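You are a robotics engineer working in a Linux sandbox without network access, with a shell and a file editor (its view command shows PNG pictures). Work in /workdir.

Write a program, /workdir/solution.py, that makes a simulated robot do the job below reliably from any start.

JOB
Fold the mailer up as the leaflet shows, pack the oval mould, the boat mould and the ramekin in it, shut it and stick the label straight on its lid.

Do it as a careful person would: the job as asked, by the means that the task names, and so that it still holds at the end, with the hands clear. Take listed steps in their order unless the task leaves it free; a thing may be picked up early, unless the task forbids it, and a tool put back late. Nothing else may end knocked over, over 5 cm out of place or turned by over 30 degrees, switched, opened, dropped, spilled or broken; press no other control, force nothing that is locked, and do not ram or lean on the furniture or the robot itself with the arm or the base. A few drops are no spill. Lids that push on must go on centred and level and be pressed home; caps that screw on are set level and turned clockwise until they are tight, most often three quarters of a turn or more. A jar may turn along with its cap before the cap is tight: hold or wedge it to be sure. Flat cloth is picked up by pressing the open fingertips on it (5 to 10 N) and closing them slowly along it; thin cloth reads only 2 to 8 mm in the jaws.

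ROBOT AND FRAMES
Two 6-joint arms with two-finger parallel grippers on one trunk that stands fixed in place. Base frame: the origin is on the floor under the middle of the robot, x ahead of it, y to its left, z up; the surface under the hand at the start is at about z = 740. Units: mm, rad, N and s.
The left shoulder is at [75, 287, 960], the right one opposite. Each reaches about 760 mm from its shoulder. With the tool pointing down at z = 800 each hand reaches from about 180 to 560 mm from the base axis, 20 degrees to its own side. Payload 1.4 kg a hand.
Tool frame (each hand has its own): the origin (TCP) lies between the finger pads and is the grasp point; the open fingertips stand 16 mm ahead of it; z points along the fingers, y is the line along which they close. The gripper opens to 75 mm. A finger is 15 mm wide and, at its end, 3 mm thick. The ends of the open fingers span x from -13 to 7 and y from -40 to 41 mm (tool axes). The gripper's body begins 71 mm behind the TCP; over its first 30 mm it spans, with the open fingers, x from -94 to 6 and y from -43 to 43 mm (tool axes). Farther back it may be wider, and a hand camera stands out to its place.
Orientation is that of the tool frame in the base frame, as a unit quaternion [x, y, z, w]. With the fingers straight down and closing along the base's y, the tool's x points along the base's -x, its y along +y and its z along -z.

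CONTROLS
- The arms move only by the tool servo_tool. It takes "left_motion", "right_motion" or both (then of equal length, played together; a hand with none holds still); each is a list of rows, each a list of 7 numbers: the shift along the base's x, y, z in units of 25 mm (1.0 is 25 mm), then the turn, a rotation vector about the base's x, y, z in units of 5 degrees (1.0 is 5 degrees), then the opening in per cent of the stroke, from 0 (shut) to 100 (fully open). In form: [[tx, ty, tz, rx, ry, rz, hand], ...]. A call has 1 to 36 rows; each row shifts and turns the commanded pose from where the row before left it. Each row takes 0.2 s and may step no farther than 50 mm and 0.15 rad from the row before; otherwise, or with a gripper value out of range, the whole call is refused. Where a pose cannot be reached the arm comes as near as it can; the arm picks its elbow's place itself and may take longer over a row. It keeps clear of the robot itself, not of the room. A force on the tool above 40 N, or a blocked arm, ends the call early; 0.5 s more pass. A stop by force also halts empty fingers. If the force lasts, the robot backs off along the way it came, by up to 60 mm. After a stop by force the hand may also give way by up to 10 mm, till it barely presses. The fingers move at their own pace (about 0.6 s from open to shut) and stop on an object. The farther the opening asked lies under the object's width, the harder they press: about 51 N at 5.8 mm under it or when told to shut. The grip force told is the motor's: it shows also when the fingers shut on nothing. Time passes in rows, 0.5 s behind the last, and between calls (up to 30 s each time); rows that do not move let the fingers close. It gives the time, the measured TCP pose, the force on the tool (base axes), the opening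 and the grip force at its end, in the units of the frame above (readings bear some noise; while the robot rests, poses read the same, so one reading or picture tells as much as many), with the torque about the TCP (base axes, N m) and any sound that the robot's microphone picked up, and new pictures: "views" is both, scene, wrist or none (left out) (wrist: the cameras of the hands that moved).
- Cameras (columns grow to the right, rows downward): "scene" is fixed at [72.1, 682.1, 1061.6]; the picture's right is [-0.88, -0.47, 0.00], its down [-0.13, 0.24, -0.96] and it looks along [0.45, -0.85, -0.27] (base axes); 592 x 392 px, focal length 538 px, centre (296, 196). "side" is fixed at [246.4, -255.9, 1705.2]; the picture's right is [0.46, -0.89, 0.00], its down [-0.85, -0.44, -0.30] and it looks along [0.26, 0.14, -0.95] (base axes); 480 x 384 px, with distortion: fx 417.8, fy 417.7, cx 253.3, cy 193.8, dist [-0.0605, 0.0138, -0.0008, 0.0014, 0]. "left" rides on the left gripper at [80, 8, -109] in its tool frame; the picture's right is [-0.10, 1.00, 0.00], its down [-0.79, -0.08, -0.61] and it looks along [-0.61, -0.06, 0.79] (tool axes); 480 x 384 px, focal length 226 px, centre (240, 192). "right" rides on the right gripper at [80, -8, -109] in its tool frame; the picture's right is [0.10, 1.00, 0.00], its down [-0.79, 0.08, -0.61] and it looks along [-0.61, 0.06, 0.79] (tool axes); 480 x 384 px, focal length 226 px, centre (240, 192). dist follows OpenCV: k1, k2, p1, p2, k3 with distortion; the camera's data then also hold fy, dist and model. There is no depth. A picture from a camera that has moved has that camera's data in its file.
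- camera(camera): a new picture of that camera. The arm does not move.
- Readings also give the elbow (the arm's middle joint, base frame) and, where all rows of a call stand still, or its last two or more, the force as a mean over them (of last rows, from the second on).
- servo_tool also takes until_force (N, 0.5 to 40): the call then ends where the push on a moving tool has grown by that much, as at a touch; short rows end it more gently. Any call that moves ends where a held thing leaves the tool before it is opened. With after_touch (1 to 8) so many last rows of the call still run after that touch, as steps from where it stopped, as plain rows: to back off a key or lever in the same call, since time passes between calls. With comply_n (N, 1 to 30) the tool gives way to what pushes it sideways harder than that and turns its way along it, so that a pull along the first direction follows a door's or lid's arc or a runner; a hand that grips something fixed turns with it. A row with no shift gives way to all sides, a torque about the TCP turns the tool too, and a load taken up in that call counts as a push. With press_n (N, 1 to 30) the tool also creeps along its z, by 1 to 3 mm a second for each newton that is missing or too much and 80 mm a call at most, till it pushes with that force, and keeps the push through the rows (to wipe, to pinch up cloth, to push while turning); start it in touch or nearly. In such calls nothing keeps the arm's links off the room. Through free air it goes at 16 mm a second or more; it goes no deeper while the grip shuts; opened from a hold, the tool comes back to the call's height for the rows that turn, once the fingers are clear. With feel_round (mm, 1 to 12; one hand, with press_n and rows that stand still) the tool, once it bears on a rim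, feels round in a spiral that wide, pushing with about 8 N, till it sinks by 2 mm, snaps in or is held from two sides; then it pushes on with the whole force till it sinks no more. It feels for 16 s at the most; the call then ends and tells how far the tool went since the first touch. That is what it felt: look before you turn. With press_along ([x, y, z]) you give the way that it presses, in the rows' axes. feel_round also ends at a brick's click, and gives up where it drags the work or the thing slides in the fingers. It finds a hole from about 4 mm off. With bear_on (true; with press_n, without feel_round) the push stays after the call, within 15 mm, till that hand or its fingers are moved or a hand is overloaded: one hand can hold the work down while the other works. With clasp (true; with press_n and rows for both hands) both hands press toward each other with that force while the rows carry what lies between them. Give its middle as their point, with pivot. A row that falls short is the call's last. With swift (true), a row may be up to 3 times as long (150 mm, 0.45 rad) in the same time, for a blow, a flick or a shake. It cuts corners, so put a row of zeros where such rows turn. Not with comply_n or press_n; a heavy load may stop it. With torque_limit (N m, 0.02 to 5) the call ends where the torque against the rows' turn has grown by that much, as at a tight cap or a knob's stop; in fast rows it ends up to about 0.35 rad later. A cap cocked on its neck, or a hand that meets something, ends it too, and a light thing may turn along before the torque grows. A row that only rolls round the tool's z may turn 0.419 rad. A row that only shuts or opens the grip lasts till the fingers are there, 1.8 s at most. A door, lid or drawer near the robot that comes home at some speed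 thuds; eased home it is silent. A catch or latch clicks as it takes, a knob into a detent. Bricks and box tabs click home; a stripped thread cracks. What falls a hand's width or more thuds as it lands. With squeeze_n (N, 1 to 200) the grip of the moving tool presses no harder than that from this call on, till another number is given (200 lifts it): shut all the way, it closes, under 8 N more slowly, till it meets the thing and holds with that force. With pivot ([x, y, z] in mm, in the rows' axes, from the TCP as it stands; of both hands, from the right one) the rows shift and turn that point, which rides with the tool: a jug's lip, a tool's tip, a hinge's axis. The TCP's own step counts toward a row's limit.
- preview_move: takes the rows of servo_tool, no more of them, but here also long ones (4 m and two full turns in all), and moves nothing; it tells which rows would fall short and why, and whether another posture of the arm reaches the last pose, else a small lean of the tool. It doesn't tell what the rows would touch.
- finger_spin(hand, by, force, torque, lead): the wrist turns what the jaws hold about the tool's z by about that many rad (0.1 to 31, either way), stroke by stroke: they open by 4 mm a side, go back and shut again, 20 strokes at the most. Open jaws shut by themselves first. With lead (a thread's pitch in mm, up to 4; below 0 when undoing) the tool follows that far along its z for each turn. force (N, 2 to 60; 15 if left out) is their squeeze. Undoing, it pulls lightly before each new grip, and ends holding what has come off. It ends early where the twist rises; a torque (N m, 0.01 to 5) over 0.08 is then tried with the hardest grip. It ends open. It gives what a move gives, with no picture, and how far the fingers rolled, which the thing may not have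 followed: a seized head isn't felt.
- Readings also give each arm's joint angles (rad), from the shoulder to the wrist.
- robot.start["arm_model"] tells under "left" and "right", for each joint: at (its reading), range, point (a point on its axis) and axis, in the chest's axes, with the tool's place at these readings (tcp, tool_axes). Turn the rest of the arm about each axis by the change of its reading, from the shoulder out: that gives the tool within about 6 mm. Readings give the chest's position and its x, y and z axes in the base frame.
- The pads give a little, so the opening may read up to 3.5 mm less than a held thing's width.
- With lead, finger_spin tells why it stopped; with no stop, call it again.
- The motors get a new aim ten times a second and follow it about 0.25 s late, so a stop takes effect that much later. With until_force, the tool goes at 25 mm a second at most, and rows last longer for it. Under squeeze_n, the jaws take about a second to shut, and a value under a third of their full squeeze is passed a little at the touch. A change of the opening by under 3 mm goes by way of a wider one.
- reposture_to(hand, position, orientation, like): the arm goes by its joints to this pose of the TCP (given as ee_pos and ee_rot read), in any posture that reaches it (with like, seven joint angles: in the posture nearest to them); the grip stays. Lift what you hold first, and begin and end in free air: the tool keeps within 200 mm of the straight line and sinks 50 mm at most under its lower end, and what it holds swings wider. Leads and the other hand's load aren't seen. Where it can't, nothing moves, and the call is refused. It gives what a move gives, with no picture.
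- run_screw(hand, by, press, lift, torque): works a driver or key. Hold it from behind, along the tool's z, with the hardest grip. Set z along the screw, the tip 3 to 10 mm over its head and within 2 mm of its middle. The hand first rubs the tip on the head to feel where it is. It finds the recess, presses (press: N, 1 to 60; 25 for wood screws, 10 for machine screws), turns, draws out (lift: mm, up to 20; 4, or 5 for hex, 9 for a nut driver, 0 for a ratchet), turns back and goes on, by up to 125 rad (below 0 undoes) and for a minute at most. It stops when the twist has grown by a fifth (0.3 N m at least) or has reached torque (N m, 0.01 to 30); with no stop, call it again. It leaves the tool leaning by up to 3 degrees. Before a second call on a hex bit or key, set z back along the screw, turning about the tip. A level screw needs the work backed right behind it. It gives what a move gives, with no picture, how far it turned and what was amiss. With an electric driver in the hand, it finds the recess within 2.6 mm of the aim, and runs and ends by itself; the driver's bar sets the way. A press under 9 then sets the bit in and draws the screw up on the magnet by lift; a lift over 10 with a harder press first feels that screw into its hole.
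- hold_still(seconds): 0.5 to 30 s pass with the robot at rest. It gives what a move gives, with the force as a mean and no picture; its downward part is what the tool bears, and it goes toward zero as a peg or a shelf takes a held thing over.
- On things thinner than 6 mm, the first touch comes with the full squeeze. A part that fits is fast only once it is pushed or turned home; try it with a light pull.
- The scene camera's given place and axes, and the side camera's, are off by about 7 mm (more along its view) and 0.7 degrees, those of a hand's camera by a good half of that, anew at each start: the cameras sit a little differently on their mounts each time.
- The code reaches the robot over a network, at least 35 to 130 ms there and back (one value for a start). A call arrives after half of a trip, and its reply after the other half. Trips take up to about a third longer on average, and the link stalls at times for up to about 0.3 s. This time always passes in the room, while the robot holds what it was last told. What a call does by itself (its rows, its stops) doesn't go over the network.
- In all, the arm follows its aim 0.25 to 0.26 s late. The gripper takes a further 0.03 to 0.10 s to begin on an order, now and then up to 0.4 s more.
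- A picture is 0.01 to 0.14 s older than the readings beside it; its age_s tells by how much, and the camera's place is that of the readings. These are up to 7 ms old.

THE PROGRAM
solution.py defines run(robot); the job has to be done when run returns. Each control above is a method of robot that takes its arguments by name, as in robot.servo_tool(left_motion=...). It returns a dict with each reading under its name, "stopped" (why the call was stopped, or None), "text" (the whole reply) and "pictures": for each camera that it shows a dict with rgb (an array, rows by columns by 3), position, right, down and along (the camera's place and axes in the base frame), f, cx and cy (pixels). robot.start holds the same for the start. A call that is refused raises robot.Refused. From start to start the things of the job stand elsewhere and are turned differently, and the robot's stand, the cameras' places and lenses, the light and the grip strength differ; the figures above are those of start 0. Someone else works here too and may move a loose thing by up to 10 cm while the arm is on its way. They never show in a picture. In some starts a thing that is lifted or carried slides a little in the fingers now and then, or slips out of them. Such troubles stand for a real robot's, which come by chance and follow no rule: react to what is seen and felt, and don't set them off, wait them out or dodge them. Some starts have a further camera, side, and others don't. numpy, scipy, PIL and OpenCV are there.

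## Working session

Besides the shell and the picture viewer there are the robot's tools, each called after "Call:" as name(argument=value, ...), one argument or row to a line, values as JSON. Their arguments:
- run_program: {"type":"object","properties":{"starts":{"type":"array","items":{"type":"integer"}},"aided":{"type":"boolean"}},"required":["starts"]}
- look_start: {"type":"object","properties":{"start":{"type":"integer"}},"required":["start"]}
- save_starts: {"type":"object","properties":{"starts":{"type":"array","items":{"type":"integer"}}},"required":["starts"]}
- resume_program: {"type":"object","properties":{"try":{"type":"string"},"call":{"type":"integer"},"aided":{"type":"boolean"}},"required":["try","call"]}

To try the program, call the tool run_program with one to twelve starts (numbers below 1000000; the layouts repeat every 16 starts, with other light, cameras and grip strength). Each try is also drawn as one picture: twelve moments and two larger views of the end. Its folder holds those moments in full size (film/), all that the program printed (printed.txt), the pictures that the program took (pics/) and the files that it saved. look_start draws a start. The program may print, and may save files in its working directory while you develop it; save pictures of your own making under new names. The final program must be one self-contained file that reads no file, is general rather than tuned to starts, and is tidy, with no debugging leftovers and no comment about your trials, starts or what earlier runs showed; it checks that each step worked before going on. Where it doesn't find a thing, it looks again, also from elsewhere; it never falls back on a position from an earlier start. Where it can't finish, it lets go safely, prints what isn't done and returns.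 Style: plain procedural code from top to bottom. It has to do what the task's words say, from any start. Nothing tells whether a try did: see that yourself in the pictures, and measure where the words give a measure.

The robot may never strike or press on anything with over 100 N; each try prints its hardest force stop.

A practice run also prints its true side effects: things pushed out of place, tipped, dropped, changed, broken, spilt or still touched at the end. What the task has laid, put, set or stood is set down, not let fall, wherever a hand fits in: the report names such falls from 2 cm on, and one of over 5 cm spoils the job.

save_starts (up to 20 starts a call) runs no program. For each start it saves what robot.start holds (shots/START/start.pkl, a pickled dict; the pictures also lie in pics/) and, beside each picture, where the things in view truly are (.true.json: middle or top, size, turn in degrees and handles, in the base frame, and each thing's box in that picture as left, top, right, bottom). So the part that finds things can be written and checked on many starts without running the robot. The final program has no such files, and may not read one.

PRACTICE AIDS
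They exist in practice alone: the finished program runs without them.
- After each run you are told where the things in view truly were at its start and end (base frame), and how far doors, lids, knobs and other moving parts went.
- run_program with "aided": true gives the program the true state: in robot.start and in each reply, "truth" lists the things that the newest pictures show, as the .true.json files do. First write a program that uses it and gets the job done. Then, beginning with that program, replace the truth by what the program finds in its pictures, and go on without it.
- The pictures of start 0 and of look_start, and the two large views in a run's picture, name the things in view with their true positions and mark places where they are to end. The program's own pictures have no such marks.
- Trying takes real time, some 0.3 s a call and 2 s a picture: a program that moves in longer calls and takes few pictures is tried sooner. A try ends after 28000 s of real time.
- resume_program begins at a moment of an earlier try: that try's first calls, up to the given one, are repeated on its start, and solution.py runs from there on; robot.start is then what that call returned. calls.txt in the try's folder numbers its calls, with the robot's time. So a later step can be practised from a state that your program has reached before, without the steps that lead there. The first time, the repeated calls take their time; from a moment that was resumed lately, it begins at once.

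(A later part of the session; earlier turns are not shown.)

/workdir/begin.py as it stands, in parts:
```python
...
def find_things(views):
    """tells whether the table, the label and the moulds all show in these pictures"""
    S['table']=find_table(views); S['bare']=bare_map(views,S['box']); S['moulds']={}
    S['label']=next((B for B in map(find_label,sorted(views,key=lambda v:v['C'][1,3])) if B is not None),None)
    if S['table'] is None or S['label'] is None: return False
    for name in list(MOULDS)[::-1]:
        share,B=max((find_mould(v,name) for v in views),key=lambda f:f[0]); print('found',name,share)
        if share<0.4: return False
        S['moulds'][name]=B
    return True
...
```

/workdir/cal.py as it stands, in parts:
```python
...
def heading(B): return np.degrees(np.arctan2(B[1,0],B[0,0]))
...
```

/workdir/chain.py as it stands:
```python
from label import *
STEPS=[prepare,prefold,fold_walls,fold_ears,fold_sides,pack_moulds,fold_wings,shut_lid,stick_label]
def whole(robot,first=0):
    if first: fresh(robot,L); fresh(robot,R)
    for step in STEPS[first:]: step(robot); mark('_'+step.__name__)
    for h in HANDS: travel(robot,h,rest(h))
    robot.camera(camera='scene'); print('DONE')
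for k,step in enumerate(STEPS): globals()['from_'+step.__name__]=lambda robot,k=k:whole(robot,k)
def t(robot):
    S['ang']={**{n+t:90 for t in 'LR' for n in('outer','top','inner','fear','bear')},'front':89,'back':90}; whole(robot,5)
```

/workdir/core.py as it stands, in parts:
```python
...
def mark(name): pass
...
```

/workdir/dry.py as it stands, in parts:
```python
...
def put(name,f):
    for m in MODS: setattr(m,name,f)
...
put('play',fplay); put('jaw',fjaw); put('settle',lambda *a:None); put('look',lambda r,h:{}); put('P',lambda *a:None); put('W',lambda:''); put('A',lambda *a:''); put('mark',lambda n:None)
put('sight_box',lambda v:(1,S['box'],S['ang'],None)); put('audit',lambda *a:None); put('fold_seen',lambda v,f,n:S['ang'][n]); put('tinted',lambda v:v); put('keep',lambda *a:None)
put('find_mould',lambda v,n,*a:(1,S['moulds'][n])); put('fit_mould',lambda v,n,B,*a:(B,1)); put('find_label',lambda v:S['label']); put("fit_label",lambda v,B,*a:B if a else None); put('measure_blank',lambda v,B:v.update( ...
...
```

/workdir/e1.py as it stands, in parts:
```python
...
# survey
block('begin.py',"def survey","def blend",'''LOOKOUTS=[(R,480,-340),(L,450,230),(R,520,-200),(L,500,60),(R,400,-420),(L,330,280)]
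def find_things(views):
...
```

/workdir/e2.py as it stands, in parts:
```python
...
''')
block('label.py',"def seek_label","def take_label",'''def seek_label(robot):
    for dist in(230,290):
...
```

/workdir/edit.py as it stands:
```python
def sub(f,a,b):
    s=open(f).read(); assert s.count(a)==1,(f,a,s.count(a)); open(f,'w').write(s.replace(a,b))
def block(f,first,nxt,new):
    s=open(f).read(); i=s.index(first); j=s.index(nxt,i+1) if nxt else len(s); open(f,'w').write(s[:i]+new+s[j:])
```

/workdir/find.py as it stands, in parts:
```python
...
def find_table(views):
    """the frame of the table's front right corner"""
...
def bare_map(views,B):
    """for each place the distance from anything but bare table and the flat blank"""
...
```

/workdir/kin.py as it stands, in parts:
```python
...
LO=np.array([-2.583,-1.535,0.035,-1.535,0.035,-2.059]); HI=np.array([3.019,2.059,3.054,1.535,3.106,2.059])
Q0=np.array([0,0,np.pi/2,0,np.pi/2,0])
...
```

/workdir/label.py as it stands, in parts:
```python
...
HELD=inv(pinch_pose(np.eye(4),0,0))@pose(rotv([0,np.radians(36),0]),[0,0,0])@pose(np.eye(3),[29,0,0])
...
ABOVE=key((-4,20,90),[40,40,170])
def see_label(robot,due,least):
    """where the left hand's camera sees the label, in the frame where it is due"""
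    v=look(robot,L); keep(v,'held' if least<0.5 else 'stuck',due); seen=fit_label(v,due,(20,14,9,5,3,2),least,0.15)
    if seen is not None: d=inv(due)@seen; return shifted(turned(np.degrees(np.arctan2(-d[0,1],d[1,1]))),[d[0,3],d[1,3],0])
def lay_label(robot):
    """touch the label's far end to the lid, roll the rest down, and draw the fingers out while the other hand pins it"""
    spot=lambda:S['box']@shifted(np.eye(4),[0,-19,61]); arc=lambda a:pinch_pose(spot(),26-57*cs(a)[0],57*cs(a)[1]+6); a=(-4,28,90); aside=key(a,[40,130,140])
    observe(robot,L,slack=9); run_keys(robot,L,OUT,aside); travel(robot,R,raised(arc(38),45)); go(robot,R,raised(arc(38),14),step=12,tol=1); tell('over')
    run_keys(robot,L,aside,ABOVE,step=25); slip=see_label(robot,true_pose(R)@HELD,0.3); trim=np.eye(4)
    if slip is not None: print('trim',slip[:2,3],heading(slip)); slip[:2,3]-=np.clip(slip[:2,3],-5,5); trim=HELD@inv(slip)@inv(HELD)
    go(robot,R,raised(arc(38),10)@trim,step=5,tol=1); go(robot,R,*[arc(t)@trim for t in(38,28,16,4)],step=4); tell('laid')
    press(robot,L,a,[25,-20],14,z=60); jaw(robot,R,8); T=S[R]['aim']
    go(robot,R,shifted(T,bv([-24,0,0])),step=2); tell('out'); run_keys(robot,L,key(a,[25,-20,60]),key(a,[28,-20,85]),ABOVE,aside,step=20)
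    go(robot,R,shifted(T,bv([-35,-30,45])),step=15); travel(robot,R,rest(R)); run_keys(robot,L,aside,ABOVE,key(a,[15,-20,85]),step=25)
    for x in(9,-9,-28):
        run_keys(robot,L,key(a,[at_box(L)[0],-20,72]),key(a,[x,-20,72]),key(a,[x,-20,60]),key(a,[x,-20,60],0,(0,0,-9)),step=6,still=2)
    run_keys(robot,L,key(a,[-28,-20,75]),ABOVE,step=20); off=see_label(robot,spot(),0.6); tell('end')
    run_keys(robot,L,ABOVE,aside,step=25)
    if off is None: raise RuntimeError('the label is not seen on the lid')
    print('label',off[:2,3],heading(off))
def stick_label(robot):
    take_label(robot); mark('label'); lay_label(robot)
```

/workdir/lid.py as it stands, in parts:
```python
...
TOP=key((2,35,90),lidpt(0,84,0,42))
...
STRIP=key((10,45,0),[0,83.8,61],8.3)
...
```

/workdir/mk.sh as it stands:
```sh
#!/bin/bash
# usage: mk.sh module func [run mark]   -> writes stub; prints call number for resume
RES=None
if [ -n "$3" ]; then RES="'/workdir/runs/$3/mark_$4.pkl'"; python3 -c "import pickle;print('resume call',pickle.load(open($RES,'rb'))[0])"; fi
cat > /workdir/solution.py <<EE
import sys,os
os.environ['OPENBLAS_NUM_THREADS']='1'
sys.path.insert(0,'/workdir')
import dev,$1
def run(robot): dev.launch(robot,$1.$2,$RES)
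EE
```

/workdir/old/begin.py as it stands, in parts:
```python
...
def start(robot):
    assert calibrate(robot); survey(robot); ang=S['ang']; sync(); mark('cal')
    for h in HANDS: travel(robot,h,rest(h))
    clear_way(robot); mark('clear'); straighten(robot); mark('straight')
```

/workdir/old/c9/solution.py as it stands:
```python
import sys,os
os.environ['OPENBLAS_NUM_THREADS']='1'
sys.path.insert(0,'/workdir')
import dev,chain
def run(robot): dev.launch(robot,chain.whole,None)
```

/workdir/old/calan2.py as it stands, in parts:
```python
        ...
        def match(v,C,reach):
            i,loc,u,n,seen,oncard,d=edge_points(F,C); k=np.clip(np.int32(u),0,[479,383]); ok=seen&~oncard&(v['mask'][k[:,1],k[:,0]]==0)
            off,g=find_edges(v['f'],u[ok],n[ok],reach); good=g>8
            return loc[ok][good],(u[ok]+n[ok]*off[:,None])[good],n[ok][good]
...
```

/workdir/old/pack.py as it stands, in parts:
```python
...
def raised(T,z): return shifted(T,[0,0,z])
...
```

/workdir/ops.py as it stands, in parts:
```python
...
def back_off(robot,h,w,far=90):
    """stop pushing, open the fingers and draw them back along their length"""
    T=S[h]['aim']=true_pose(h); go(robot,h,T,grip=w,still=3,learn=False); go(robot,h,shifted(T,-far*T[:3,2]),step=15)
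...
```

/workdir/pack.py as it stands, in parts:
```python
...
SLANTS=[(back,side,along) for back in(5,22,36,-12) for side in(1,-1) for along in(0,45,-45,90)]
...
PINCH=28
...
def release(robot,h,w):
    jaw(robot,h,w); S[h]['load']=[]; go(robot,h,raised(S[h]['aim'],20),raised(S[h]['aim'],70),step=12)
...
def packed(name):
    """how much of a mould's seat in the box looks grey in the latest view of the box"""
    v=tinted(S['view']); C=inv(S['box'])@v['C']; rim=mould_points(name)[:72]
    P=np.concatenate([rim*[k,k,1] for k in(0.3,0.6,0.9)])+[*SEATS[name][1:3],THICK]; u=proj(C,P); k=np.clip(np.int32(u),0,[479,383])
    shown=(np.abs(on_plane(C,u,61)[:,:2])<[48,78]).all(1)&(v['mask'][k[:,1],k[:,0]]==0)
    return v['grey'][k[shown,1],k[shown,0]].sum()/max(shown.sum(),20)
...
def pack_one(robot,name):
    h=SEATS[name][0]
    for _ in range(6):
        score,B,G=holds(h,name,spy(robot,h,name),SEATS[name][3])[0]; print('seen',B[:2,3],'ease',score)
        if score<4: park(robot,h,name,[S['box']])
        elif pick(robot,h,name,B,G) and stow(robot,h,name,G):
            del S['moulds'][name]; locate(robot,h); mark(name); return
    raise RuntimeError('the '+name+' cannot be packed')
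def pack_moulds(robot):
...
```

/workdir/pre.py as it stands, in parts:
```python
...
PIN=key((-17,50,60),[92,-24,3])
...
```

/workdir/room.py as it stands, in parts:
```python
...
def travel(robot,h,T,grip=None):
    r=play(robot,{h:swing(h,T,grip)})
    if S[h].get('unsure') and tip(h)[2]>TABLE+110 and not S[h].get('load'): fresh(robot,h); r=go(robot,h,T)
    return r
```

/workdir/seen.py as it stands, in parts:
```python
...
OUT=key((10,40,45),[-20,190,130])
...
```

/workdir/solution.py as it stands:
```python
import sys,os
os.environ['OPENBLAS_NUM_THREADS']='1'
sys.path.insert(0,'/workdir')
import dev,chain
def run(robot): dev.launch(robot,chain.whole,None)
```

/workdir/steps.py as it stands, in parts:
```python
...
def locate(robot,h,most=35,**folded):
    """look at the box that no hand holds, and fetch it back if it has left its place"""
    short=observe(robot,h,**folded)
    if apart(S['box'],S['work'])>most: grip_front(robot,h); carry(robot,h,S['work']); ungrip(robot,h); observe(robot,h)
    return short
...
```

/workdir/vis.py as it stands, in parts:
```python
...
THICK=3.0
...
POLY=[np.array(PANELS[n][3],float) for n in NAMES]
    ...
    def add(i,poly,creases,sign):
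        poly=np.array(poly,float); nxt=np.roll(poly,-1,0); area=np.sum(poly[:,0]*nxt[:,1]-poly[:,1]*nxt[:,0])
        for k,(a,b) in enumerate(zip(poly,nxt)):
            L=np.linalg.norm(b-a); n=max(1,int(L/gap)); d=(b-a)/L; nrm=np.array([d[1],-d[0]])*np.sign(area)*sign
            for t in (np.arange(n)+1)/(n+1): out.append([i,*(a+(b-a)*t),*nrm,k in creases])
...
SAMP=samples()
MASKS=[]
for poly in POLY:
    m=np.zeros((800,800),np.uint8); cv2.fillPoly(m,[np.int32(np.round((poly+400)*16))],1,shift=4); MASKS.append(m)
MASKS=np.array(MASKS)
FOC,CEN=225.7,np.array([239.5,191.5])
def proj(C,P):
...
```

```bash
cd /workdir && python3 - <<'EOF'
from edit import sub,block
sub('pack.py',"""            del S['moulds'][name]; locate(robot,h); mark(name); return
""","""            locate(robot,h); print('packed',packed(name))
            if packed(name)>0.15: del S['moulds'][name]; mark(name); return
""")
sub('vis.py',"""MASKS=[]
for poly in POLY:
    m=np.zeros((800,800),np.uint8); cv2.fillPoly(m,[np.int32(np.round((poly+400)*16))],1,shift=4); MASKS.append(m)
MASKS=np.array(MASKS)
""","""MASKS=np.array([cv2.fillPoly(np.zeros((800,800),np.uint8),[np.int32(np.round((poly+400)*16))],1,shift=4) for poly in POLY])
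""")
sub('label.py',"""    print('label',off[:2,3],heading(off))
""","""    print('label',off[:2,3],heading(off))
    if np.abs(off[:2,3]).max()>20 or abs(heading(off))>10: raise RuntimeError('the label has stuck askew')
""")
sub('label.py',"def see_label(robot,due,least):","def see_label(robot,due,least):")
sub('dry.py',"put('sight_box'","put('packed',lambda n:1); put('sight_box'")
open('job.py','w').write('''from label import *
STEPS=[(prepare,'finding the things'),(prefold,'bending the front wall'),(fold_walls,'front and back wall'),(fold_ears,'the four ears'),(fold_sides,'the side walls'),(pack_moulds,'packing'),(fold_wings,"the lid's wings"),(shut_lid,'shutting the lid'),(stick_label,'the label')]
def let_go(robot):
    for h in HANDS:
        if S[h].get('load'): travel(robot,h,raised(S[h]['taken'],35)); go(robot,h,S[h]['taken'],step=5,learn=False); release(robot,h,PINCH)
        elif tip(h)[2]<TABLE+170: back_off(robot,h,max(S[h]['grip'],25))
def withdraw(robot):
    for h in HANDS:
        if 'table' in S: travel(robot,h,rest(h))
def run(robot):
    S.clear(); begin(robot.start)
    for k,(step,_) in enumerate(STEPS):
        try: step(robot); mark('_'+step.__name__)
        except (RuntimeError,np.linalg.LinAlgError,robot.Refused) as trouble:
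            report(f"Stopped: {trouble}. Not done: {', '.join(name for _,name in STEPS[k:])}.")
            print(__import__('traceback').format_exc())
            with suppress(RuntimeError,robot.Refused): let_go(robot)
            break
    else: report('The mailer is folded, packed, shut and labelled.')
    with suppress(RuntimeError,robot.Refused): withdraw(robot)
def report(text): print('REPORT',text)
from contextlib import suppress
''')
sub('begin.py',"""    S['table']=find_table(views); S['bare']=bare_map(views,S['box']); S['moulds']={}
    S['label']=next((B for B in map(find_label,sorted(views,key=lambda v:v['C'][1,3])) if B is not None),None)
    if S['table'] is None or S['label'] is None: return False
""","""    table=find_table(views); label=next((B for B in map(find_label,sorted(views,key=lambda v:v['C'][1,3])) if B is not None),None)
    if table is None or label is None: return False
    S.update(table=table,label=label,bare=bare_map(views,S['box']),moulds={})
""")
EOF
cat > build.py <<'EOF'
import ast,io,tokenize,heapq,textwrap,re,sys
from texts import HEAD,SECTIONS,DOCS,NOTES,RENAME
WIDTH=120
DEV={'P','print','mark','snap','audit','tell','keep','gauge','log'}
def called(n): return isinstance(n,ast.Expr) and isinstance(n.value,ast.Call) and isinstance(n.value.func,ast.Name) and n.value.func.id
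class Strip(ast.NodeTransformer):
    def visit_Expr(s,n): return None if called(n) in DEV else s.generic_visit(n)
    def visit_Import(s,n): return None
    visit_ImportFrom=visit_Import
    def visit_Assign(s,n):
        t=n.targets[0]
        if isinstance(t,ast.Name) and t.id=='log': return None
        s.generic_visit(n)
        if isinstance(t,ast.Name) and isinstance(n.value,ast.Lambda):
            return ast.FunctionDef(t.id,n.value.args,[ast.Return(n.value.body)],[],None,None,[],lineno=0)
        return n
    def visit_Call(s,n):
        n.keywords=[k for k in n.keywords if k.arg!='log']
        if isinstance(n.func,ast.Name) and n.func.id=='report': n.func.id='print'
        return s.generic_visit(n)
    def visit_If(s,n):
        s.generic_visit(n)
        if not n.body: assert not n.orelse,ast.dump(n); return None
        return n
    def visit_For(s,n):
        s.generic_visit(n); return n if n.body else None
    def visit_FunctionDef(s,n):
        if n.name in DEV|{'report'}: return None
        if n.args.args and n.args.args[-1].arg=='log': n.args.args.pop(); n.args.defaults.pop()
        return s.generic_visit(n)
def defined(n): return [n.name] if isinstance(n,ast.FunctionDef) else [x.id for t in n.targets for x in ast.walk(t) if isinstance(x,ast.Name)]
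def local(n):
    return {x.id for x in ast.walk(n) if isinstance(x,ast.Name) and isinstance(x.ctx,ast.Store)}|{x.arg for x in ast.walk(n) if isinstance(x,ast.arg)}|{x.name for x in ast.walk(n) if isinstance(x,ast.FunctionDef) and x is not n} if isinstance(n,ast.FunctionDef) else set()
def used(n): return {x.id for x in ast.walk(n) if isinstance(x,ast.Name) and isinstance(x.ctx,ast.Load)}-local(n)
class Un(ast._Unparser):
    def bare(s,n):
        if isinstance(n,ast.Tuple) and len(n.elts)>1: s.items_view(s.traverse,n.elts)
        else: s.traverse(n)
    def visit_Return(s,n):
        s.fill('return')
        if n.value: s.write(' '); s.bare(n.value)
    def visit_Assign(s,n):
        s.fill()
        for t in n.targets: s.bare(t); s.write(' = ')
        s.bare(n.value)
    def visit_Call(s,n):
        if len(n.args)==1 and not n.keywords and isinstance(n.args[0],ast.GeneratorExp): s.set_precedence(ast._Precedence.ATOM,n.func); s.traverse(n.func); s.traverse(n.args[0])
        else: super().visit_Call(n)
    def visit_BoolOp(s,n):
        op=s.boolops[n.op.__class__.__name__]; prec=s.boolop_precedence[op]
        def one(v): s.set_precedence(ast._Precedence.NOT,v); s.traverse(v)
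        with s.require_parens(prec,n): s.interleave(lambda:s.write(f' {op} '),one,n.values)
def pieces(text):
    """(text, cost of a break before it) with the spaces kept"""
    toks=[t for t in tokenize.generate_tokens(io.StringIO(text).readline) if t.string.strip()]; out=[]; fs=0
    for k,t in enumerate(toks):
        gap=k and t.start[1]>toks[k-1].end[1]; prev=toks[k-1].string if k else ''; cost=None
        if gap and not fs:
            cost=0 if prev==',' else {'for':-3,'if':1,'else':1,'and':1,'or':0,'+':4,'-':5,'&':3,'|':3,'*':9,'/':9,'@':9,'<':8,'>':8,'in':14}.get(t.string)
            if t.string in'+-*' and not(toks[k+1].start[1]>t.end[1]) and prev!=',': cost=None
            if prev==',' and k>1 and any(x.string in('for','lambda') for x in toks[max(0,k-4):k]): cost=40
        fs+=(t.type==tokenize.FSTRING_START)-(t.type==tokenize.FSTRING_END)
        out.append((text[toks[k-1].end[1] if k else 0:t.end[1]],cost,t.string if t.type==tokenize.OP and not fs else ''))
    return out
def search(text,ind):
    ps=pieces(text); heap=[(0,0,ind,(),' '*ind)]; seen=set()
    while heap:
        c,k,col,stack,out=heapq.heappop(heap)
        if k==len(ps): return c,out
        if (k,col,stack) in seen: continue
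        seen.add((k,col,stack)); s,cost,op=ps[k]; ways=[(c,col+len(s),out+s)]
        if cost is not None and stack: s=s.lstrip(); ways.append((c+100+cost+12*len(stack)+(WIDTH-col)/20+stack[-1]/10,stack[-1]+len(s),out+'\n'+' '*stack[-1]+s))
        for c2,col2,out2 in ways:
            if col2<=WIDTH: heapq.heappush(heap,(c2,k+1,col2,stack+(col2,) if op and op in'([{' else stack[:-1] if op and op in')]}' else stack,out2))
    return 1e9,None
def wrap(line):
    if len(line)<=WIDTH: return line
    text=line.lstrip(); ind=len(line)-len(text); tries=[search(text,ind)]
    m=re.match(r'(return |if |elif |[^=(]+ [-+|&]?= )(.*?)(:?)$',text)
    if m: c,o=search(f'{m[1]}({m[2]}){m[3]}',ind); tries.append((c+8,o))
    c,o=min(tries,key=lambda t:t[0])
    if o is None: print('LONG',line); return line
    return o
def doc(text,ind):
    text=text[0].upper()+text[1:]+('' if text.endswith('.') else '.')
    if len(text)+ind+6<=WIDTH: return [' '*ind+'"""'+text+'"""']
    return textwrap.wrap('"""'+text,WIDTH-3,initial_indent=' '*ind,subsequent_indent=' '*ind)+[' '*ind+'"""']
mods={}
for m in SECTIONS:
    src=''.join(l for l in open(m+'.py') if not l.rstrip().endswith('#dev'))
    mods[m]=Strip().visit(ast.parse(src)).body
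top={name:n for b in mods.values() for n in b for name in defined(n)}; need={'run'}; todo=['run']
while todo:
    for name in used(top[todo.pop()])-need:
        if name in top: need.add(name); todo.append(name)
        elif name not in dir(__builtins__)+['np','cv2','Rot','map_coordinates','suppress']: print('UNDEFINED',name)
out=[HEAD.rstrip()]
for m,body in mods.items():
    out+=['','','# '+'-'*(WIDTH-2),*['# '+l for l in textwrap.wrap(SECTIONS[m],WIDTH-2)],'# '+'-'*(WIDTH-2)]; last=None
    for n in body:
        names=defined(n)
        if not need&set(names): print('dropped',names,end=' '); continue
        loc=local(n); isf=isinstance(n,ast.FunctionDef); allnames={x.id for x in ast.walk(n) if isinstance(x,ast.Name)}|loc
        loads={x.id for x in ast.walk(n) if isinstance(x,ast.Name) and isinstance(x.ctx,ast.Load)}
        if isf and loc-loads-{'_'}: print('\nunused in',n.name,loc-loads-{'_'})
        def new(x):
            y=(x[:-1] if x in('A_','P_') else x) if x in loc else RENAME.get(x,x)
            assert y==x or y not in loc and (y not in allnames or y in RENAME),(names,x,y)
            return y
        for x in ast.walk(n):
            if isinstance(x,ast.Name): x.id=new(x.id)
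            elif isinstance(x,ast.arg): x.arg=new(x.arg)
        text=None
        if isf:
            text=ast.get_docstring(n)
            if text: n.body.pop(0)
            text=DOCS.get(n.name,text); n.name=RENAME.get(n.name,n.name)
            if not text: print('\nno doc',names,end=' ')
        raw=[l for l in Un().visit(ast.fix_missing_locations(n)).split('\n')]; lines=[]; depth=[]
        for l in raw:
            ind=len(l)-len(l.lstrip())
            if l and depth and ind<=depth[-1]: depth.pop(); lines+=[''] if lines[-1] else []
            if l.lstrip().startswith('def ') and ind: depth.append(ind)
            lines.append(wrap(l))
        if text: lines[1:1]=doc(text,4)
        if not isf and names[0] in NOTES:
            note=NOTES[names[0]]
            if len(lines)==1 and '\n' not in lines[0] and len(lines[0])+len(note)+4<=WIDTH: lines[0]+='  # '+note
            else: lines=['# '+l for l in textwrap.wrap(note,WIDTH-2)]+lines
        out+=['']*(1 if last is None and not isf else 2 if isf or last else 0)+lines; last=isf
src='\n'.join(out)+'\n'; compile(src,'final','exec'); open('final.py','w').write(src); print('\nlines',src.count('\n'))
EOF
cat > texts.py <<'EOF'
HEAD='''"""Fold a cardboard mailer, pack two moulds and a ramekin in it, shut it and label it.

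The hand cameras first calibrate both arms against the flat blank; all else is found in their pictures as well.
Units are mm, N and degrees (joint angles: rad). Poses are 4 x 4 matrices. The box's frame has its origin in the
middle of the base, X from the front wall to the back wall, Y to the left and Z up.
"""
from contextlib import suppress

import cv2
import numpy as np
from scipy.ndimage import map_coordinates
from scipy.spatial.transform import Rotation as Rot
'''
SECTIONS=dict(
 kin="Poses and the arms' kinematics",
 core="Moving the soft arms: a track is a list of (pose, opening, load), and the commands run ahead of it by what friction and load take",
 vis="The mailer's shape, and how it looks to a hand camera",
 cal="Taking pictures, and calibrating the arms against the flat blank",
 find="Finding the table, the moulds and the label",
 room="Keeping the arms clear of what stands about",
 ops="Moves in the box's frame. A key is [back, out, spin, X, Y, Z, opening, FX, FY, FZ]: the wrist's lean, the fingertip's place, the opening and the push, with Y toward the hand's own side. A side of 1 or -1 means the tip of the outer or inner finger, 0 the middle between them",
 seen="Watching the box",
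 steps="Folding the walls, the ears and the sides",
 lid="Folding the lid's wings and flap, and shutting the lid",
 pack="Packing the moulds",
 begin="Getting ready: finding the things and straightening the blank",
 pre="The first bend of the front wall",
 label="The label",
 job="The job")
RENAME=dict(rotv='rotation',logr='rotation_vector',jac='jacobian',six='read_joints',readpose='read_pose',cs='cos_sin',mv='offset',bv='from_box',proj='project',kpose='key_pose',
 frontkey='front_key',lidkey='lid_key',backkey='back_key',earkey='ear_key',sidekey='side_key',overkey='over_key',tuckkey='tuck_key',wingkey='wing_key',twistkey='twist_key',rearkey='rear_key',roofkey='roof_key',
 rubkey='rub_key',liftkey='lift_key',heldkey='held_key',lidpt='lid_point',flappt='flap_point',L='LEFT',R='RIGHT',KP='STIFFNESS',BAND='FRICTION',PLAY='BACKLASH',LO='JOINT_MIN',HI='JOINT_MAX',Q0='JOINT_HOME',
 FOC='FOCUS',CEN='CENTRE',SAMP='OUTLINE',IDX='PANEL',POLY='SHAPES',NAMES='PANEL_NAMES',_half='side_panels',build='all_panels',samples='outline_points',fk='forward',ik='backward',take='take_reading',
 spot='panel_spot',spy='seek_mould',path='key_track',load='loaded',free='unloaded',tool='tool_pose',line='straight',best='best_ways')
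NOTES=dict(S='what is known of the arms and the scene',KP='N m per rad',BAND='how far each joint stays behind its command, backward and forward',FLEX='bend of the links per N m',
 LAG='rows by which the wrist joints trail the others',TIP="the shut fingers' end, in the tool frame",TABLE="the table's height",THICK="the card's thickness",
 PANELS='name: (parent, point on its crease, axis of the crease, outline on the flat blank, edges that are creases)',SAMP='panel, x, y, outward normal, lies on a crease',MASKS='each panel, 1 mm a pixel',
 FOC='of the hand cameras, in pixels',MOUNT="the cameras' nominal poses in the tool frames",FINGER="a finger's outline in the tool frame",MOULDS='half length, half width, height',CELL='of the map of the table',
 VIEW='looks at the box',OUT='stands by',HOLD='pins a side panel to the table',GRIP='pinches the front wall',LID='pinches the upright lid',TOP='pinches the upright lid above its wings',STRIP='bears on top of a side wall',
 SEATS='the hand that packs it, X and Y of its place in the box, and the slants at which it can be set down there',SLANTS='(lean back, which side of the rim, degrees along the rim)',PINCH='opening for a pinch on a rim',
 LOOKOUTS='a hand and the place on the table at which it looks',PIN='pins the back wall to the table',HELD="the pinched label's pose in the tool frame",ABOVE='looks at the lid')
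DOCS=dict(
 rotv='the matrix of a rotation vector',logr='the rotation vector of a matrix',pose='a pose from a rotation and a position',inv='the inverse of a pose',
 fk="the tool's pose, and a point on each joint's axis and its direction",jac="the tool's motion per joint",ik='the joint angles near q that come closest to a pose, and the error that is left',
 six='the readings of the six joints that move',readpose="the tool's pose as the motors read it",sag='how far the links bend under their weight',begin="set up both arms' state from the first reading",
 joints="the arm's true joint angles",true_pose="the tool's true pose",at='points given in the frame T',tip='where a point of the tool truly is',
 tool='a tool pose with its point pt at p, tilted from straight down toward the bearing az',shifted='a pose moved by d',raised='a pose moved up by z',turned='a turn about the vertical',
 line='poses that lead a point of the tool straight from one pose to another',commands='joint commands that make the arm follow a track in spite of friction and load, and which joints move',
 take='note the joints and the sounds of a reply',number_after='the number that follows a word in a reply',track='a track straight through some poses',miss='how far the fingertip is from its aim',
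 settle='correct the hands till they are where they should be',go='move one hand straight through some poses',
 _half='the panels that come in pairs, as on the left side',build="all the mailer's panels",frames="each panel's pose in the box's frame, for these angles of the creases",samples="points along all the panels' edges",
 proj='the pixels of points in the camera C',rays='the directions of pixels of the camera C',hand_hulls='convex pieces of the gripper at the opening w',draw_hulls='fill the images of convex pieces in a mask',
 edge_points='where the outline falls in a picture, which of its points show, and which of them against more card',find_edges='how far along n from each pixel u the steepest fall of f lies, and how steep it is',
 cardness='a picture in which card is bright and the table dark',solve='gauss-Newton steps that make f(x) small',nudge='a pose turned and shifted a little in its own frame',planar='a pose on the table',heading="a pose's turn about the vertical",
 arm_hulls="convex pieces of an arm's hand and forearm",view_of="a hand's picture with its camera's pose and a mask over the robot",look='take a picture with a hand once it has come to rest',
 chroma='red less green and green less blue, as shares of the brightness, and that brightness',fit_mount="a camera's pose on its hand, from the outline of the open fingers",blank_distance="a map of the signed distance from the flat blank's outline",
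 blank_gap='how far points lie outside the flat blank',on_plane='where the rays of pixels meet a level plane',rough_fit="how well the blank's outline can be laid on these pixels, and the camera's pose over the blank for that",
 match_edges='pair points of the outline with the edges near them in the picture',edge_gaps='how many pixels the paired points lie off their edges',fine_fit="the camera's exact pose over the blank, the edges that fit and their share",
 rest="a hand's pose out of the way",measure_blank="note the camera's pose over the blank in a view; tells whether the blank was found",flatten='a pose laid flat on the table',
 calibrate="look at the blank from many sides, and find from that where it lies and how the joints' readings and the cameras are off",
 mean_over='the mean of an image under a shape, at every place',tinted='add to a view how grey, green and light its pixels are',from_above='an image of a view, laid on the map at the height z',on_grid="a map's values at points",
 label_outline="points along the label's edges, and their normals",fit_label="match the label's outline to a picture, from the pose B on; None if less than the share least of it fits",
 box_gap='signed distance of points from a cuboid',arms_gap="the arm's distance from the other arm's balls, less a margin",margin='the least room that the arm has in these poses',between='joint angles in even steps',travel='move a hand to a pose through free air',
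 bv="a vector of the box's frame in the base frame",where="a point of the tool in the box's frame",key='a key from its parts',mv='a key with its place and opening changed',free='a key without its push',load='a key with the push F',
 kpose='the pose, opening and load of a key',path='a track from where the hand is through some keys',run_keys='move a hand through some keys',cs='cosine and sine of an angle',press='set the fingertips on a place and keep pressing there',
 at_box="where a fingertip is, in the terms of a key",yielding='how far a point of the hand gives way along n, in mm per N',ramp='a value that runs linearly between given ones',jaw='open or shut the fingers alone; gives their opening and force',
 brownness='a picture in which card is bright, and white and grey things are not',silhouette='the pixels that the box covers',
 frontkey='the fingertip behind the front wall that stands at the angle t, pushing with N',lidkey='the finger behind the tuck flap while back wall and lid stand at the angle t',backkey='the fingertip on the back wall or lid, r from the back crease, at the angle b',
 on_card='tells whether the fingers hold one layer of card',grip_front='pinch the front wall',ungrip='let go of the front wall',earkey='the fingertip behind a back (sg 1) or front (sg -1) ear that stands at the angle e',
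 grip_lid='pinch the lid and bear down on it, which keeps the back wall upright',ungrip_lid='let go of the lid',anchor='note the pose at which a hand holds the box',carry='slide the box that the hand holds to the pose B',
 sidekey='the fingertip under a side panel that stands at the angle a',overkey='the fingertip that tips the inner wall over the upright outer wall, by b',tuckkey='one finger takes the inner wall down by b from level, while the other backs the outer wall',
 beside='a key beside the box',roll_side='stand the outer wall up, roll the inner wall in and latch it',tuck='swing the inner wall down, then pinch it at openings about its thickness till its tab clicks into the slot',
 seat='press the top of a side wall down, so that its tab is home',fold_walls='stand the front and the back wall up',fold_ear='fold one ear in, pushing harder each time till it stays',
 fold_ears='fold the four ears in, while the other hand holds the wall or the lid',fold_side='fold one side wall, while the other hand holds the front wall',fold_sides='fold both side walls',
 wingkey='the fingertip behind a wing of the lid at the angle w; the other finger comes to back the lid',bend_wing='bend a wing flat against the lid, so that it springs back to square',grip_top='pinch the lid above its wings',ungrip_top='let go of the top of the lid',
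 flappt='a point rho along the tuck flap and off behind it, the lid being tipped by lam and the flap bent by f',twistkey='the fingers that pinch the tuck flap',twist_flap='pinch the tuck flap and bend it forward by turning the hand',
 rearkey='the finger behind the lid, which pushes with n on the lid and with N through the flap',roofkey='one finger on the lid and the other on the flap, which they bend to f between them',let_strip='lift the hand off the side wall',
 fold_wings="fold both of the lid's wings in",shut_lid='bend the tuck flap and shut the lid, while the left hand holds the box down',
 swept='how far points lie outside the blank in all these poses',best='the few best of some ways to take a mould',release='open the fingers and rise',seat_pose="a mould's pose as it is set down in the box",pack_one='find one mould and pack it, if need be after setting it down the right way round',pack_moulds='pack the three things',
 blend='a pose on the table between two others',see_blank='measure where the blank lies',straighten='bring the blank to its first place, with its front wall toward the robot',prepare='calibrate the arms, find the things and make room',
 seek_label='look for the label on its feeder',stick_label='take the label and stick it on the lid',let_go='put a held mould back, and take the fingers off the box',withdraw='bring both hands to rest, clear of everything',run='do the job step by step, and stop safely where a step cannot be done')
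EOF
python3 build.py && python3 -c "import final" && sed -n 1,75p final.py
```

```text
UNDEFINED trouble
UNDEFINED x
UNDEFINED y
UNDEFINED z
UNDEFINED poly
UNDEFINED n
UNDEFINED i
UNDEFINED n
UNDEFINED along
UNDEFINED back
UNDEFINED side

unused in ik {'i'}
dropped ['campose'] 
unused in settle {'i'}
dropped ['rob'] 
unused in arm_hulls {'A'}
dropped ['A'] dropped ['true_box'] dropped ['angles'] dropped ['sync'] 
unused in yielding {'T'}
dropped ['trace'] dropped ['W'] dropped ['thing'] 
no doc ['heldkey'] 
lines 2731
"""Fold a cardboard mailer, pack two moulds and a ramekin in it, shut it and label it.

The hand cameras first calibrate both arms against the flat blank; all else is found in their pictures as well.
Units are mm, N and degrees (joint angles: rad). Poses are 4 x 4 matrices. The box's frame has its origin in the
middle of the base, X from the front wall to the back wall, Y to the left and Z up.
"""
from contextlib import suppress

import cv2
import numpy as np
from scipy.ndimage import map_coordinates
from scipy.spatial.transform import Rotation as Rot


# ----------------------------------------------------------------------------------------------------------------------
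# Poses and the arms' kinematics
# ----------------------------------------------------------------------------------------------------------------------

SIDE = {'left': 1, 'right': -1}
JOINT_MIN = np.array([-2.583, -1.535, 0.035, -1.535, 0.035, -2.059])
JOINT_MAX = np.array([3.019, 2.059, 3.054, 1.535, 3.106, 2.059])
JOINT_HOME = np.array([0, 0, np.pi / 2, 0, np.pi / 2, 0])


def rotation(v):
    """The matrix of a rotation vector."""
    a = np.sqrt(v[0] * v[0] + v[1] * v[1] + v[2] * v[2])
    if a < 1e-12:
        return np.eye(3)
    x, y, z = v[0] / a, v[1] / a, v[2] / a
    K = np.array([[0, -z, y], [z, 0, -x], [-y, x, 0]])
    return np.eye(3) + np.sin(a) * K + (1 - np.cos(a)) * K @ K


def rotation_vector(R):
    """The rotation vector of a matrix."""
    return Rot.from_matrix(R).as_rotvec()


def pose(R, p):
    """A pose from a rotation and a position."""
    T = np.eye(4)
    T[:3, :3] = R
    T[:3, 3] = p
    return T


def inv(T):
    """The inverse of a pose."""
    return pose(T[:3, :3].T, -T[:3, :3].T @ T[:3, 3])


def forward(h, q):
    """The tool's pose, and a point on each joint's axis and its direction."""
    s = SIDE[h]
    P = (np.array([[60, 0, 919.0], [80, 0, 960], [80, 0, 1224], [325, 0, 1284], [399, 0, 1284], [434.3, 0, 1284]])
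         + [0, 300 * s, 0])
    A = np.array([[0, 0, -s], [0, 1, 0], [0, 1, 0], [0, 1, 0], [0, 0, s], [-s, 0, 0.0]])
    R = np.eye(3)
    t = np.zeros(3)
    Pw = []
    Aw = []
    for j in range(6):
        Pw.append(R @ P[j] + t)
        Aw.append(R @ A[j])
        r = rotation(A[j] * (q[j] - JOINT_HOME[j]))
        t = t + R @ (P[j] - r @ P[j])
        R = R @ r
    T = pose(R @ np.array([[0, 0, 1], [0, 1, 0], [-1, 0, 0.0]]), R @ np.array([565.3, 300 * s, 1240]) + t)
    return T, np.array(Pw), np.array(Aw)


def jacobian(T, P, A):
    """The tool's motion per joint."""
    return np.vstack([np.cross(A, T[:3, 3] - P).T, A.T])
```

```bash
cd /workdir && sed -i "s/ seek_label='look/ heldkey='the fingers on the front wall while the base stands at the angle t',seek_label='look/" texts.py && python3 build.py | tail -1 && ./mk.sh job run && python3 -c "import job"
```

```text
lines 2732
```

Call:
run_program(
  starts=[44,45,46,47,48,49,50,51,52,53,54,55],
  aided=true,
)

```text
start 44: the program ran to its end; ended at 1350 s after 783 calls; force stops 0; side effects: none; picture: runs/104_start44/film.png
truly, at the start (base frame, mm): mailer middle [437.0, 12.0, 741.0], turned -60.0 degrees; oval mould middle [419.0, -245.0, 749.0], turned -64.0 degrees; mailer inside top [440.0, 14.0, 743.0], turned -60.0 degrees; boat mould middle [356.0, 181.0, 751.0], turned 27.0 degrees; ramekin middle [585.0, 287.0, 751.0], turned -96.0 degrees; label middle [516.0, -356.0, 815.0], turned -82.0 degrees; plain silver cup middle [368.0, 475.0, 753.0], turned -141.0 degrees; plain silver cup middle [368.0, 550.0, 753.0], turned -154.0 degrees; plain silver cup middle [368.0, 400.0, 753.0], turned -128.0 degrees; fluted gold cup middle [444.0, 475.0, 753.0], turned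 -141.0 degrees; fluted gold cup middle [444.0, 550.0, 753.0], turned -154.0 degrees; plain silver cup middle [368.0, 625.0, 753.0], turned -167.0 degrees; fluted gold cup middle [444.0, 400.0, 753.0], turned -128.0 degrees; fluted gold cup middle [444.0, 625.0, 753.0], turned -167.0 degrees; mailer right front ear middle [422.0, -121.0, 741.0], turned to -0.0 degrees (shut 90.0, open 0.0); mailer front wall middle [367.0, -28.0, 741.0], turned to -0.0 degrees (shut 90.0, open 0.0)
truly, at the end (base frame, mm): mailer middle [383.0, -17.0, 741.0], turned -93.0 degrees; oval mould middle [381.0, 29.0, 752.0], turned -84.0 degrees; mailer inside top [387.0, -17.0, 743.0], turned -93.0 degrees; boat mould middle [373.0, -63.0, 751.0], turned 78.0 degrees; ramekin middle [395.0, -25.0, 754.0], turned 177.0 degrees; label middle [382.0, -39.0, 799.0], turned -94.0 degrees; mailer right wall top middle [378.0, -102.0, 800.0], turned to 84.5 degrees (shut 90.0, open 0.0); mailer left wall top middle [387.0, 68.0, 799.0], turned to 94.2 degrees (shut 90.0, open 0.0); mailer right front ear middle [347.0, -100.0, 771.0], turned to 89.4 degrees (shut 90.0, open 0.0); mailer right outer wall middle [378.0, -105.0, 771.0], turned to 89.5 degrees (shut 90.0, open 0.0); mailer left front ear middle [356.0, 70.0, 771.0], turned to 89.4 degrees (shut 90.0, open 0.0); mailer right inner wall middle [378.0, -98.0, 772.0], turned to 94.8 degrees (shut 90.0, open 0.0); mailer right lid wing middle [379.0, -93.0, 776.0], turned to 92.5 degrees (shut 90.0, open 0.0); mailer left outer wall middle [388.0, 72.0, 771.0], turned to 89.5 degrees (shut 90.0, open 0.0); mailer left lid wing middle [388.0, 59.0, 776.0], turned to 92.3 degrees (shut 90.0, open 0.0); mailer left inner wall middle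 [387.0, 65.0, 771.0], turned to 85.0 degrees (shut 90.0, open 0.0)
truly, parts that move: mailer right front ear turns from 90 (shut) to 0 (open) degrees: -0 at the start, -78.9 to 164.7 on the way, 89.4 at the end; mailer front wall turns from 90 (shut) to 0 (open) degrees: -0 at the start, -0 to 161.3 on the way, 85.5 at the end; mailer left inner wall turns from 90 (shut) to 0 (open) degrees: 0 at the start, 0 to 109.4 on the way, 85 at the end; mailer left wall top turns from 90 (shut) to 0 (open) degrees: -0 at the start, -0.3 to 99 on the way, 94.2 at the end; mailer left front ear turns from 90 (shut) to 0 (open) degrees: -0 at the start, -78.9 to 164.3 on the way, 89.4 at the end; mailer left outer wall turns from 90 (shut) to 0 (open) degrees: -0 at the start, -0.2 to 90.3 on the way, 89.5 at the end; mailer left back ear turns from 90 (shut) to 0 (open) degrees: 0 at the start, -51 to 172 on the way, 89.5 at the end; mailer left lid wing turns from 90 (shut) to 0 (open) degrees: 0 at the start, -0.9 to 172 on the way, 92.3 at the end

start 45: the program ran to its end; ended at 1219 s after 696 calls; force stops 0; side effects: none; picture: runs/104_start45/film.png
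truly, at the start (base frame, mm): mailer middle [347.0, 46.0, 741.0], turned -83.0 degrees; oval mould middle [323.0, -254.0, 749.0], turned 2.0 degrees; mailer inside top [351.0, 47.0, 743.0], turned -83.0 degrees; boat mould middle [601.0, 220.0, 748.0], turned -169.0 degrees; ramekin middle [408.0, 311.0, 751.0], turned -78.0 degrees; label middle [470.0, -311.0, 815.0], turned -69.0 degrees; plain silver cup middle [318.0, 550.0, 753.0], turned -154.0 degrees; plain silver cup middle [318.0, 475.0, 753.0], turned -141.0 degrees; mailer right front ear middle [282.0, -70.0, 741.0], turned to -0.0 degrees (shut 90.0, open 0.0); fluted gold cup middle [394.0, 550.0, 753.0], turned -154.0 degrees; mailer right wall top middle [366.0, -102.0, 741.0], turned to -0.0 degrees (shut 90.0, open 0.0); mailer right outer wall middle [362.0, -70.0, 741.0], turned to -0.0 degrees (shut 90.0, open 0.0); plain silver cup middle [318.0, 625.0, 753.0], turned -167.0 degrees; mailer right inner wall middle [370.0, -134.0, 741.0], turned to -0.0 degrees (shut 90.0, open 0.0); fluted gold cup middle [394.0, 475.0, 753.0], turned -141.0 degrees; fluted gold cup middle [394.0, 625.0, 753.0], turned -167.0 degrees
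truly, at the end (base frame, mm): mailer middle [391.0, 19.0, 741.0], turned -91.0 degrees; oval mould middle [386.0, 64.0, 752.0], turned -83.0 degrees; mailer inside top [395.0, 19.0, 743.0], turned -91.0 degrees; boat mould middle [385.0, -29.0, 751.0], turned -107.0 degrees; ramekin middle [400.0, 13.0, 754.0], turned -178.0 degrees; label middle [386.0, -6.0, 799.0], turned -92.0 degrees; mailer left wall top middle [392.0, 105.0, 799.0], turned to 94.6 degrees (shut 90.0, open 0.0); mailer left front ear middle [361.0, 105.0, 771.0], turned to 89.4 degrees (shut 90.0, open 0.0); mailer left outer wall middle [392.0, 108.0, 771.0], turned to 89.5 degrees (shut 90.0, open 0.0); mailer left lid wing middle [393.0, 95.0, 776.0], turned to 93.2 degrees (shut 90.0, open 0.0); mailer left inner wall middle [392.0, 101.0, 771.0], turned to 84.7 degrees (shut 90.0, open 0.0); mailer left back ear middle [421.0, 104.0, 769.0], turned to 89.5 degrees (shut 90.0, open 0.0); mailer right wall top middle [389.0, -66.0, 799.0], turned to 91.6 degrees (shut 90.0, open 0.0); mailer right front ear middle [358.0, -65.0, 771.0], turned to 89.4 degrees (shut 90.0, open 0.0); mailer right outer wall middle [389.0, -69.0, 771.0], turned to 89.5 degrees (shut 90.0, open 0.0); mailer right inner wall middle [389.0, -62.0, 771.0], turned to 87.7 degrees (shut 90.0, open 0.0)
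truly, parts that move: mailer right front ear turns from 90 (shut) to 0 (open) degrees: -0 at the start, -78.8 to 165.6 on the way, 89.4 at the end; mailer right wall top turns from 90 (shut) to 0 (open) degrees: -0 at the start, -0 to 97.9 on the way, 91.6 at the end; mailer right outer wall turns from 90 (shut) to 0 (open) degrees: -0 at the start, -0 to 90.2 on the way, 89.5 at the end; mailer right inner wall turns from 90 (shut) to 0 (open) degrees: -0 at the start, -0.1 to 108.8 on the way, 87.7 at the end; mailer left front ear turns from 90 (shut) to 0 (open) degrees: -0 at the start, -78.8 to 164.8 on the way, 89.4 at the end; mailer left outer wall turns from 90 (shut) to 0 (open) degrees: -0 at the start, -0.2 to 90.4 on the way, 89.5 at the end; mailer left wall top turns from 90 (shut) to 0 (open) degrees: -0 at the start, -0 to 99 on the way, 94.6 at the end; mailer left inner wall turns from 90 (shut) to 0 (open) degrees: -0 at the start, -0.1 to 107.4 on the way, 84.7 at the end

start 46: the program ran to its end; ended at 1310 s after 722 calls; force stops 0; side effects: none; picture: runs/104_start46/film.png
truly, at the start (base frame, mm): mailer middle [436.0, -7.0, 741.0], turned -84.0 degrees; oval mould middle [444.0, -297.0, 749.0], turned -34.0 degrees; mailer inside top [440.0, -7.0, 743.0], turned -84.0 degrees; boat mould middle [524.0, 210.0, 748.0], turned -6.0 degrees; ramekin middle [393.0, 255.0, 751.0], turned 132.0 degrees; label middle [542.0, -271.0, 815.0], turned -78.0 degrees; mailer right front ear middle [368.0, -121.0, 741.0], turned to -0.0 degrees (shut 90.0, open 0.0); mailer front wall middle [356.0, -15.0, 741.0], turned to 0.0 degrees (shut 90.0, open 0.0); mailer right outer wall middle [447.0, -124.0, 741.0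], turned to -0.0 degrees (shut 90.0, open 0.0); mailer right wall top middle [450.0, -156.0, 741.0], turned to -0.0 degrees (shut 90.0, open 0.0); mailer right inner wall middle [453.0, -187.0, 741.0], turned to -0.0 degrees (shut 90.0, open 0.0); plain silver cup middle [368.0, 475.0, 753.0], turned -141.0 degrees; plain silver cup middle [368.0, 400.0, 753.0], turned -128.0 degrees; plain silver cup middle [368.0, 550.0, 753.0], turned -154.0 degrees; mailer left front ear middle [347.0, 92.0, 741.0], turned to -0.0 degrees (shut 90.0, open 0.0); mailer right back ear middle [525.0, -106.0, 741.0], turned to 0.0 degrees (shut 90.0, open 0.0)
truly, at the end (base frame, mm): mailer middle [387.0, 47.0, 741.0], turned -90.0 degrees; oval mould middle [384.0, 94.0, 752.0], turned -76.0 degrees; mailer inside top [391.0, 47.0, 743.0], turned -90.0 degrees; boat mould middle [381.0, 4.0, 751.0], turned 76.0 degrees; ramekin middle [400.0, 42.0, 754.0], turned -34.0 degrees; label middle [388.0, 25.0, 799.0], turned -89.0 degrees; mailer left wall top middle [386.0, 132.0, 799.0], turned to 94.1 degrees (shut 90.0, open 0.0); mailer left front ear middle [354.0, 132.0, 771.0], turned to 89.4 degrees (shut 90.0, open 0.0); mailer left outer wall middle [386.0, 136.0, 771.0], turned to 89.5 degrees (shut 90.0, open 0.0); mailer left lid wing middle [387.0, 124.0, 776.0], turned to 91.8 degrees (shut 90.0, open 0.0); mailer left inner wall middle [386.0, 129.0, 771.0], turned to 85.1 degrees (shut 90.0, open 0.0); mailer left back ear middle [414.0, 133.0, 769.0], turned to 89.5 degrees (shut 90.0, open 0.0); mailer lid middle [387.0, 47.0, 797.0], turned to 91.3 degrees (shut 90.0, open 0.0); mailer right wall top middle [387.0, -38.0, 800.0], turned to 81.4 degrees (shut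 90.0, open 0.0); mailer front wall middle [333.0, 47.0, 770.0], turned to 85.0 degrees (shut 90.0, open 0.0); mailer tuck flap middle [338.0, 47.0, 769.0], turned to 88.1 degrees (shut 90.0, open 0.0)
truly, parts that move: mailer right front ear turns from 90 (shut) to 0 (open) degrees: -0 at the start, -77.3 to 164.6 on the way, 89.4 at the end; mailer front wall turns from 90 (shut) to 0 (open) degrees: 0 at the start, -0.2 to 160.9 on the way, 85 at the end; mailer right outer wall turns from 90 (shut) to 0 (open) degrees: -0 at the start, -0 to 90.1 on the way, 89.6 at the end; mailer right wall top turns from 90 (shut) to 0 (open) degrees: -0 at the start, -0 to 98.4 on the way, 81.4 at the end; mailer right inner wall turns from 90 (shut) to 0 (open) degrees: -0 at the start, -0.1 to 108.9 on the way, 97.8 at the end; mailer left front ear turns from 90 (shut) to 0 (open) degrees: -0 at the start, -77.3 to 164.5 on the way, 89.4 at the end; mailer right back ear turns from 90 (shut) to 0 (open) degrees: 0 at the start, -70.8 to 170 on the way, 89.5 at the end; mailer left inner wall turns from 90 (shut) to 0 (open) degrees: -0 at the start, -0.1 to 107.6 on the way, 85.1 at the end

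start 47: the program ran to its end; ended at 1303 s after 723 calls; force stops 0; side effects: none; picture: runs/104_start47/film.png
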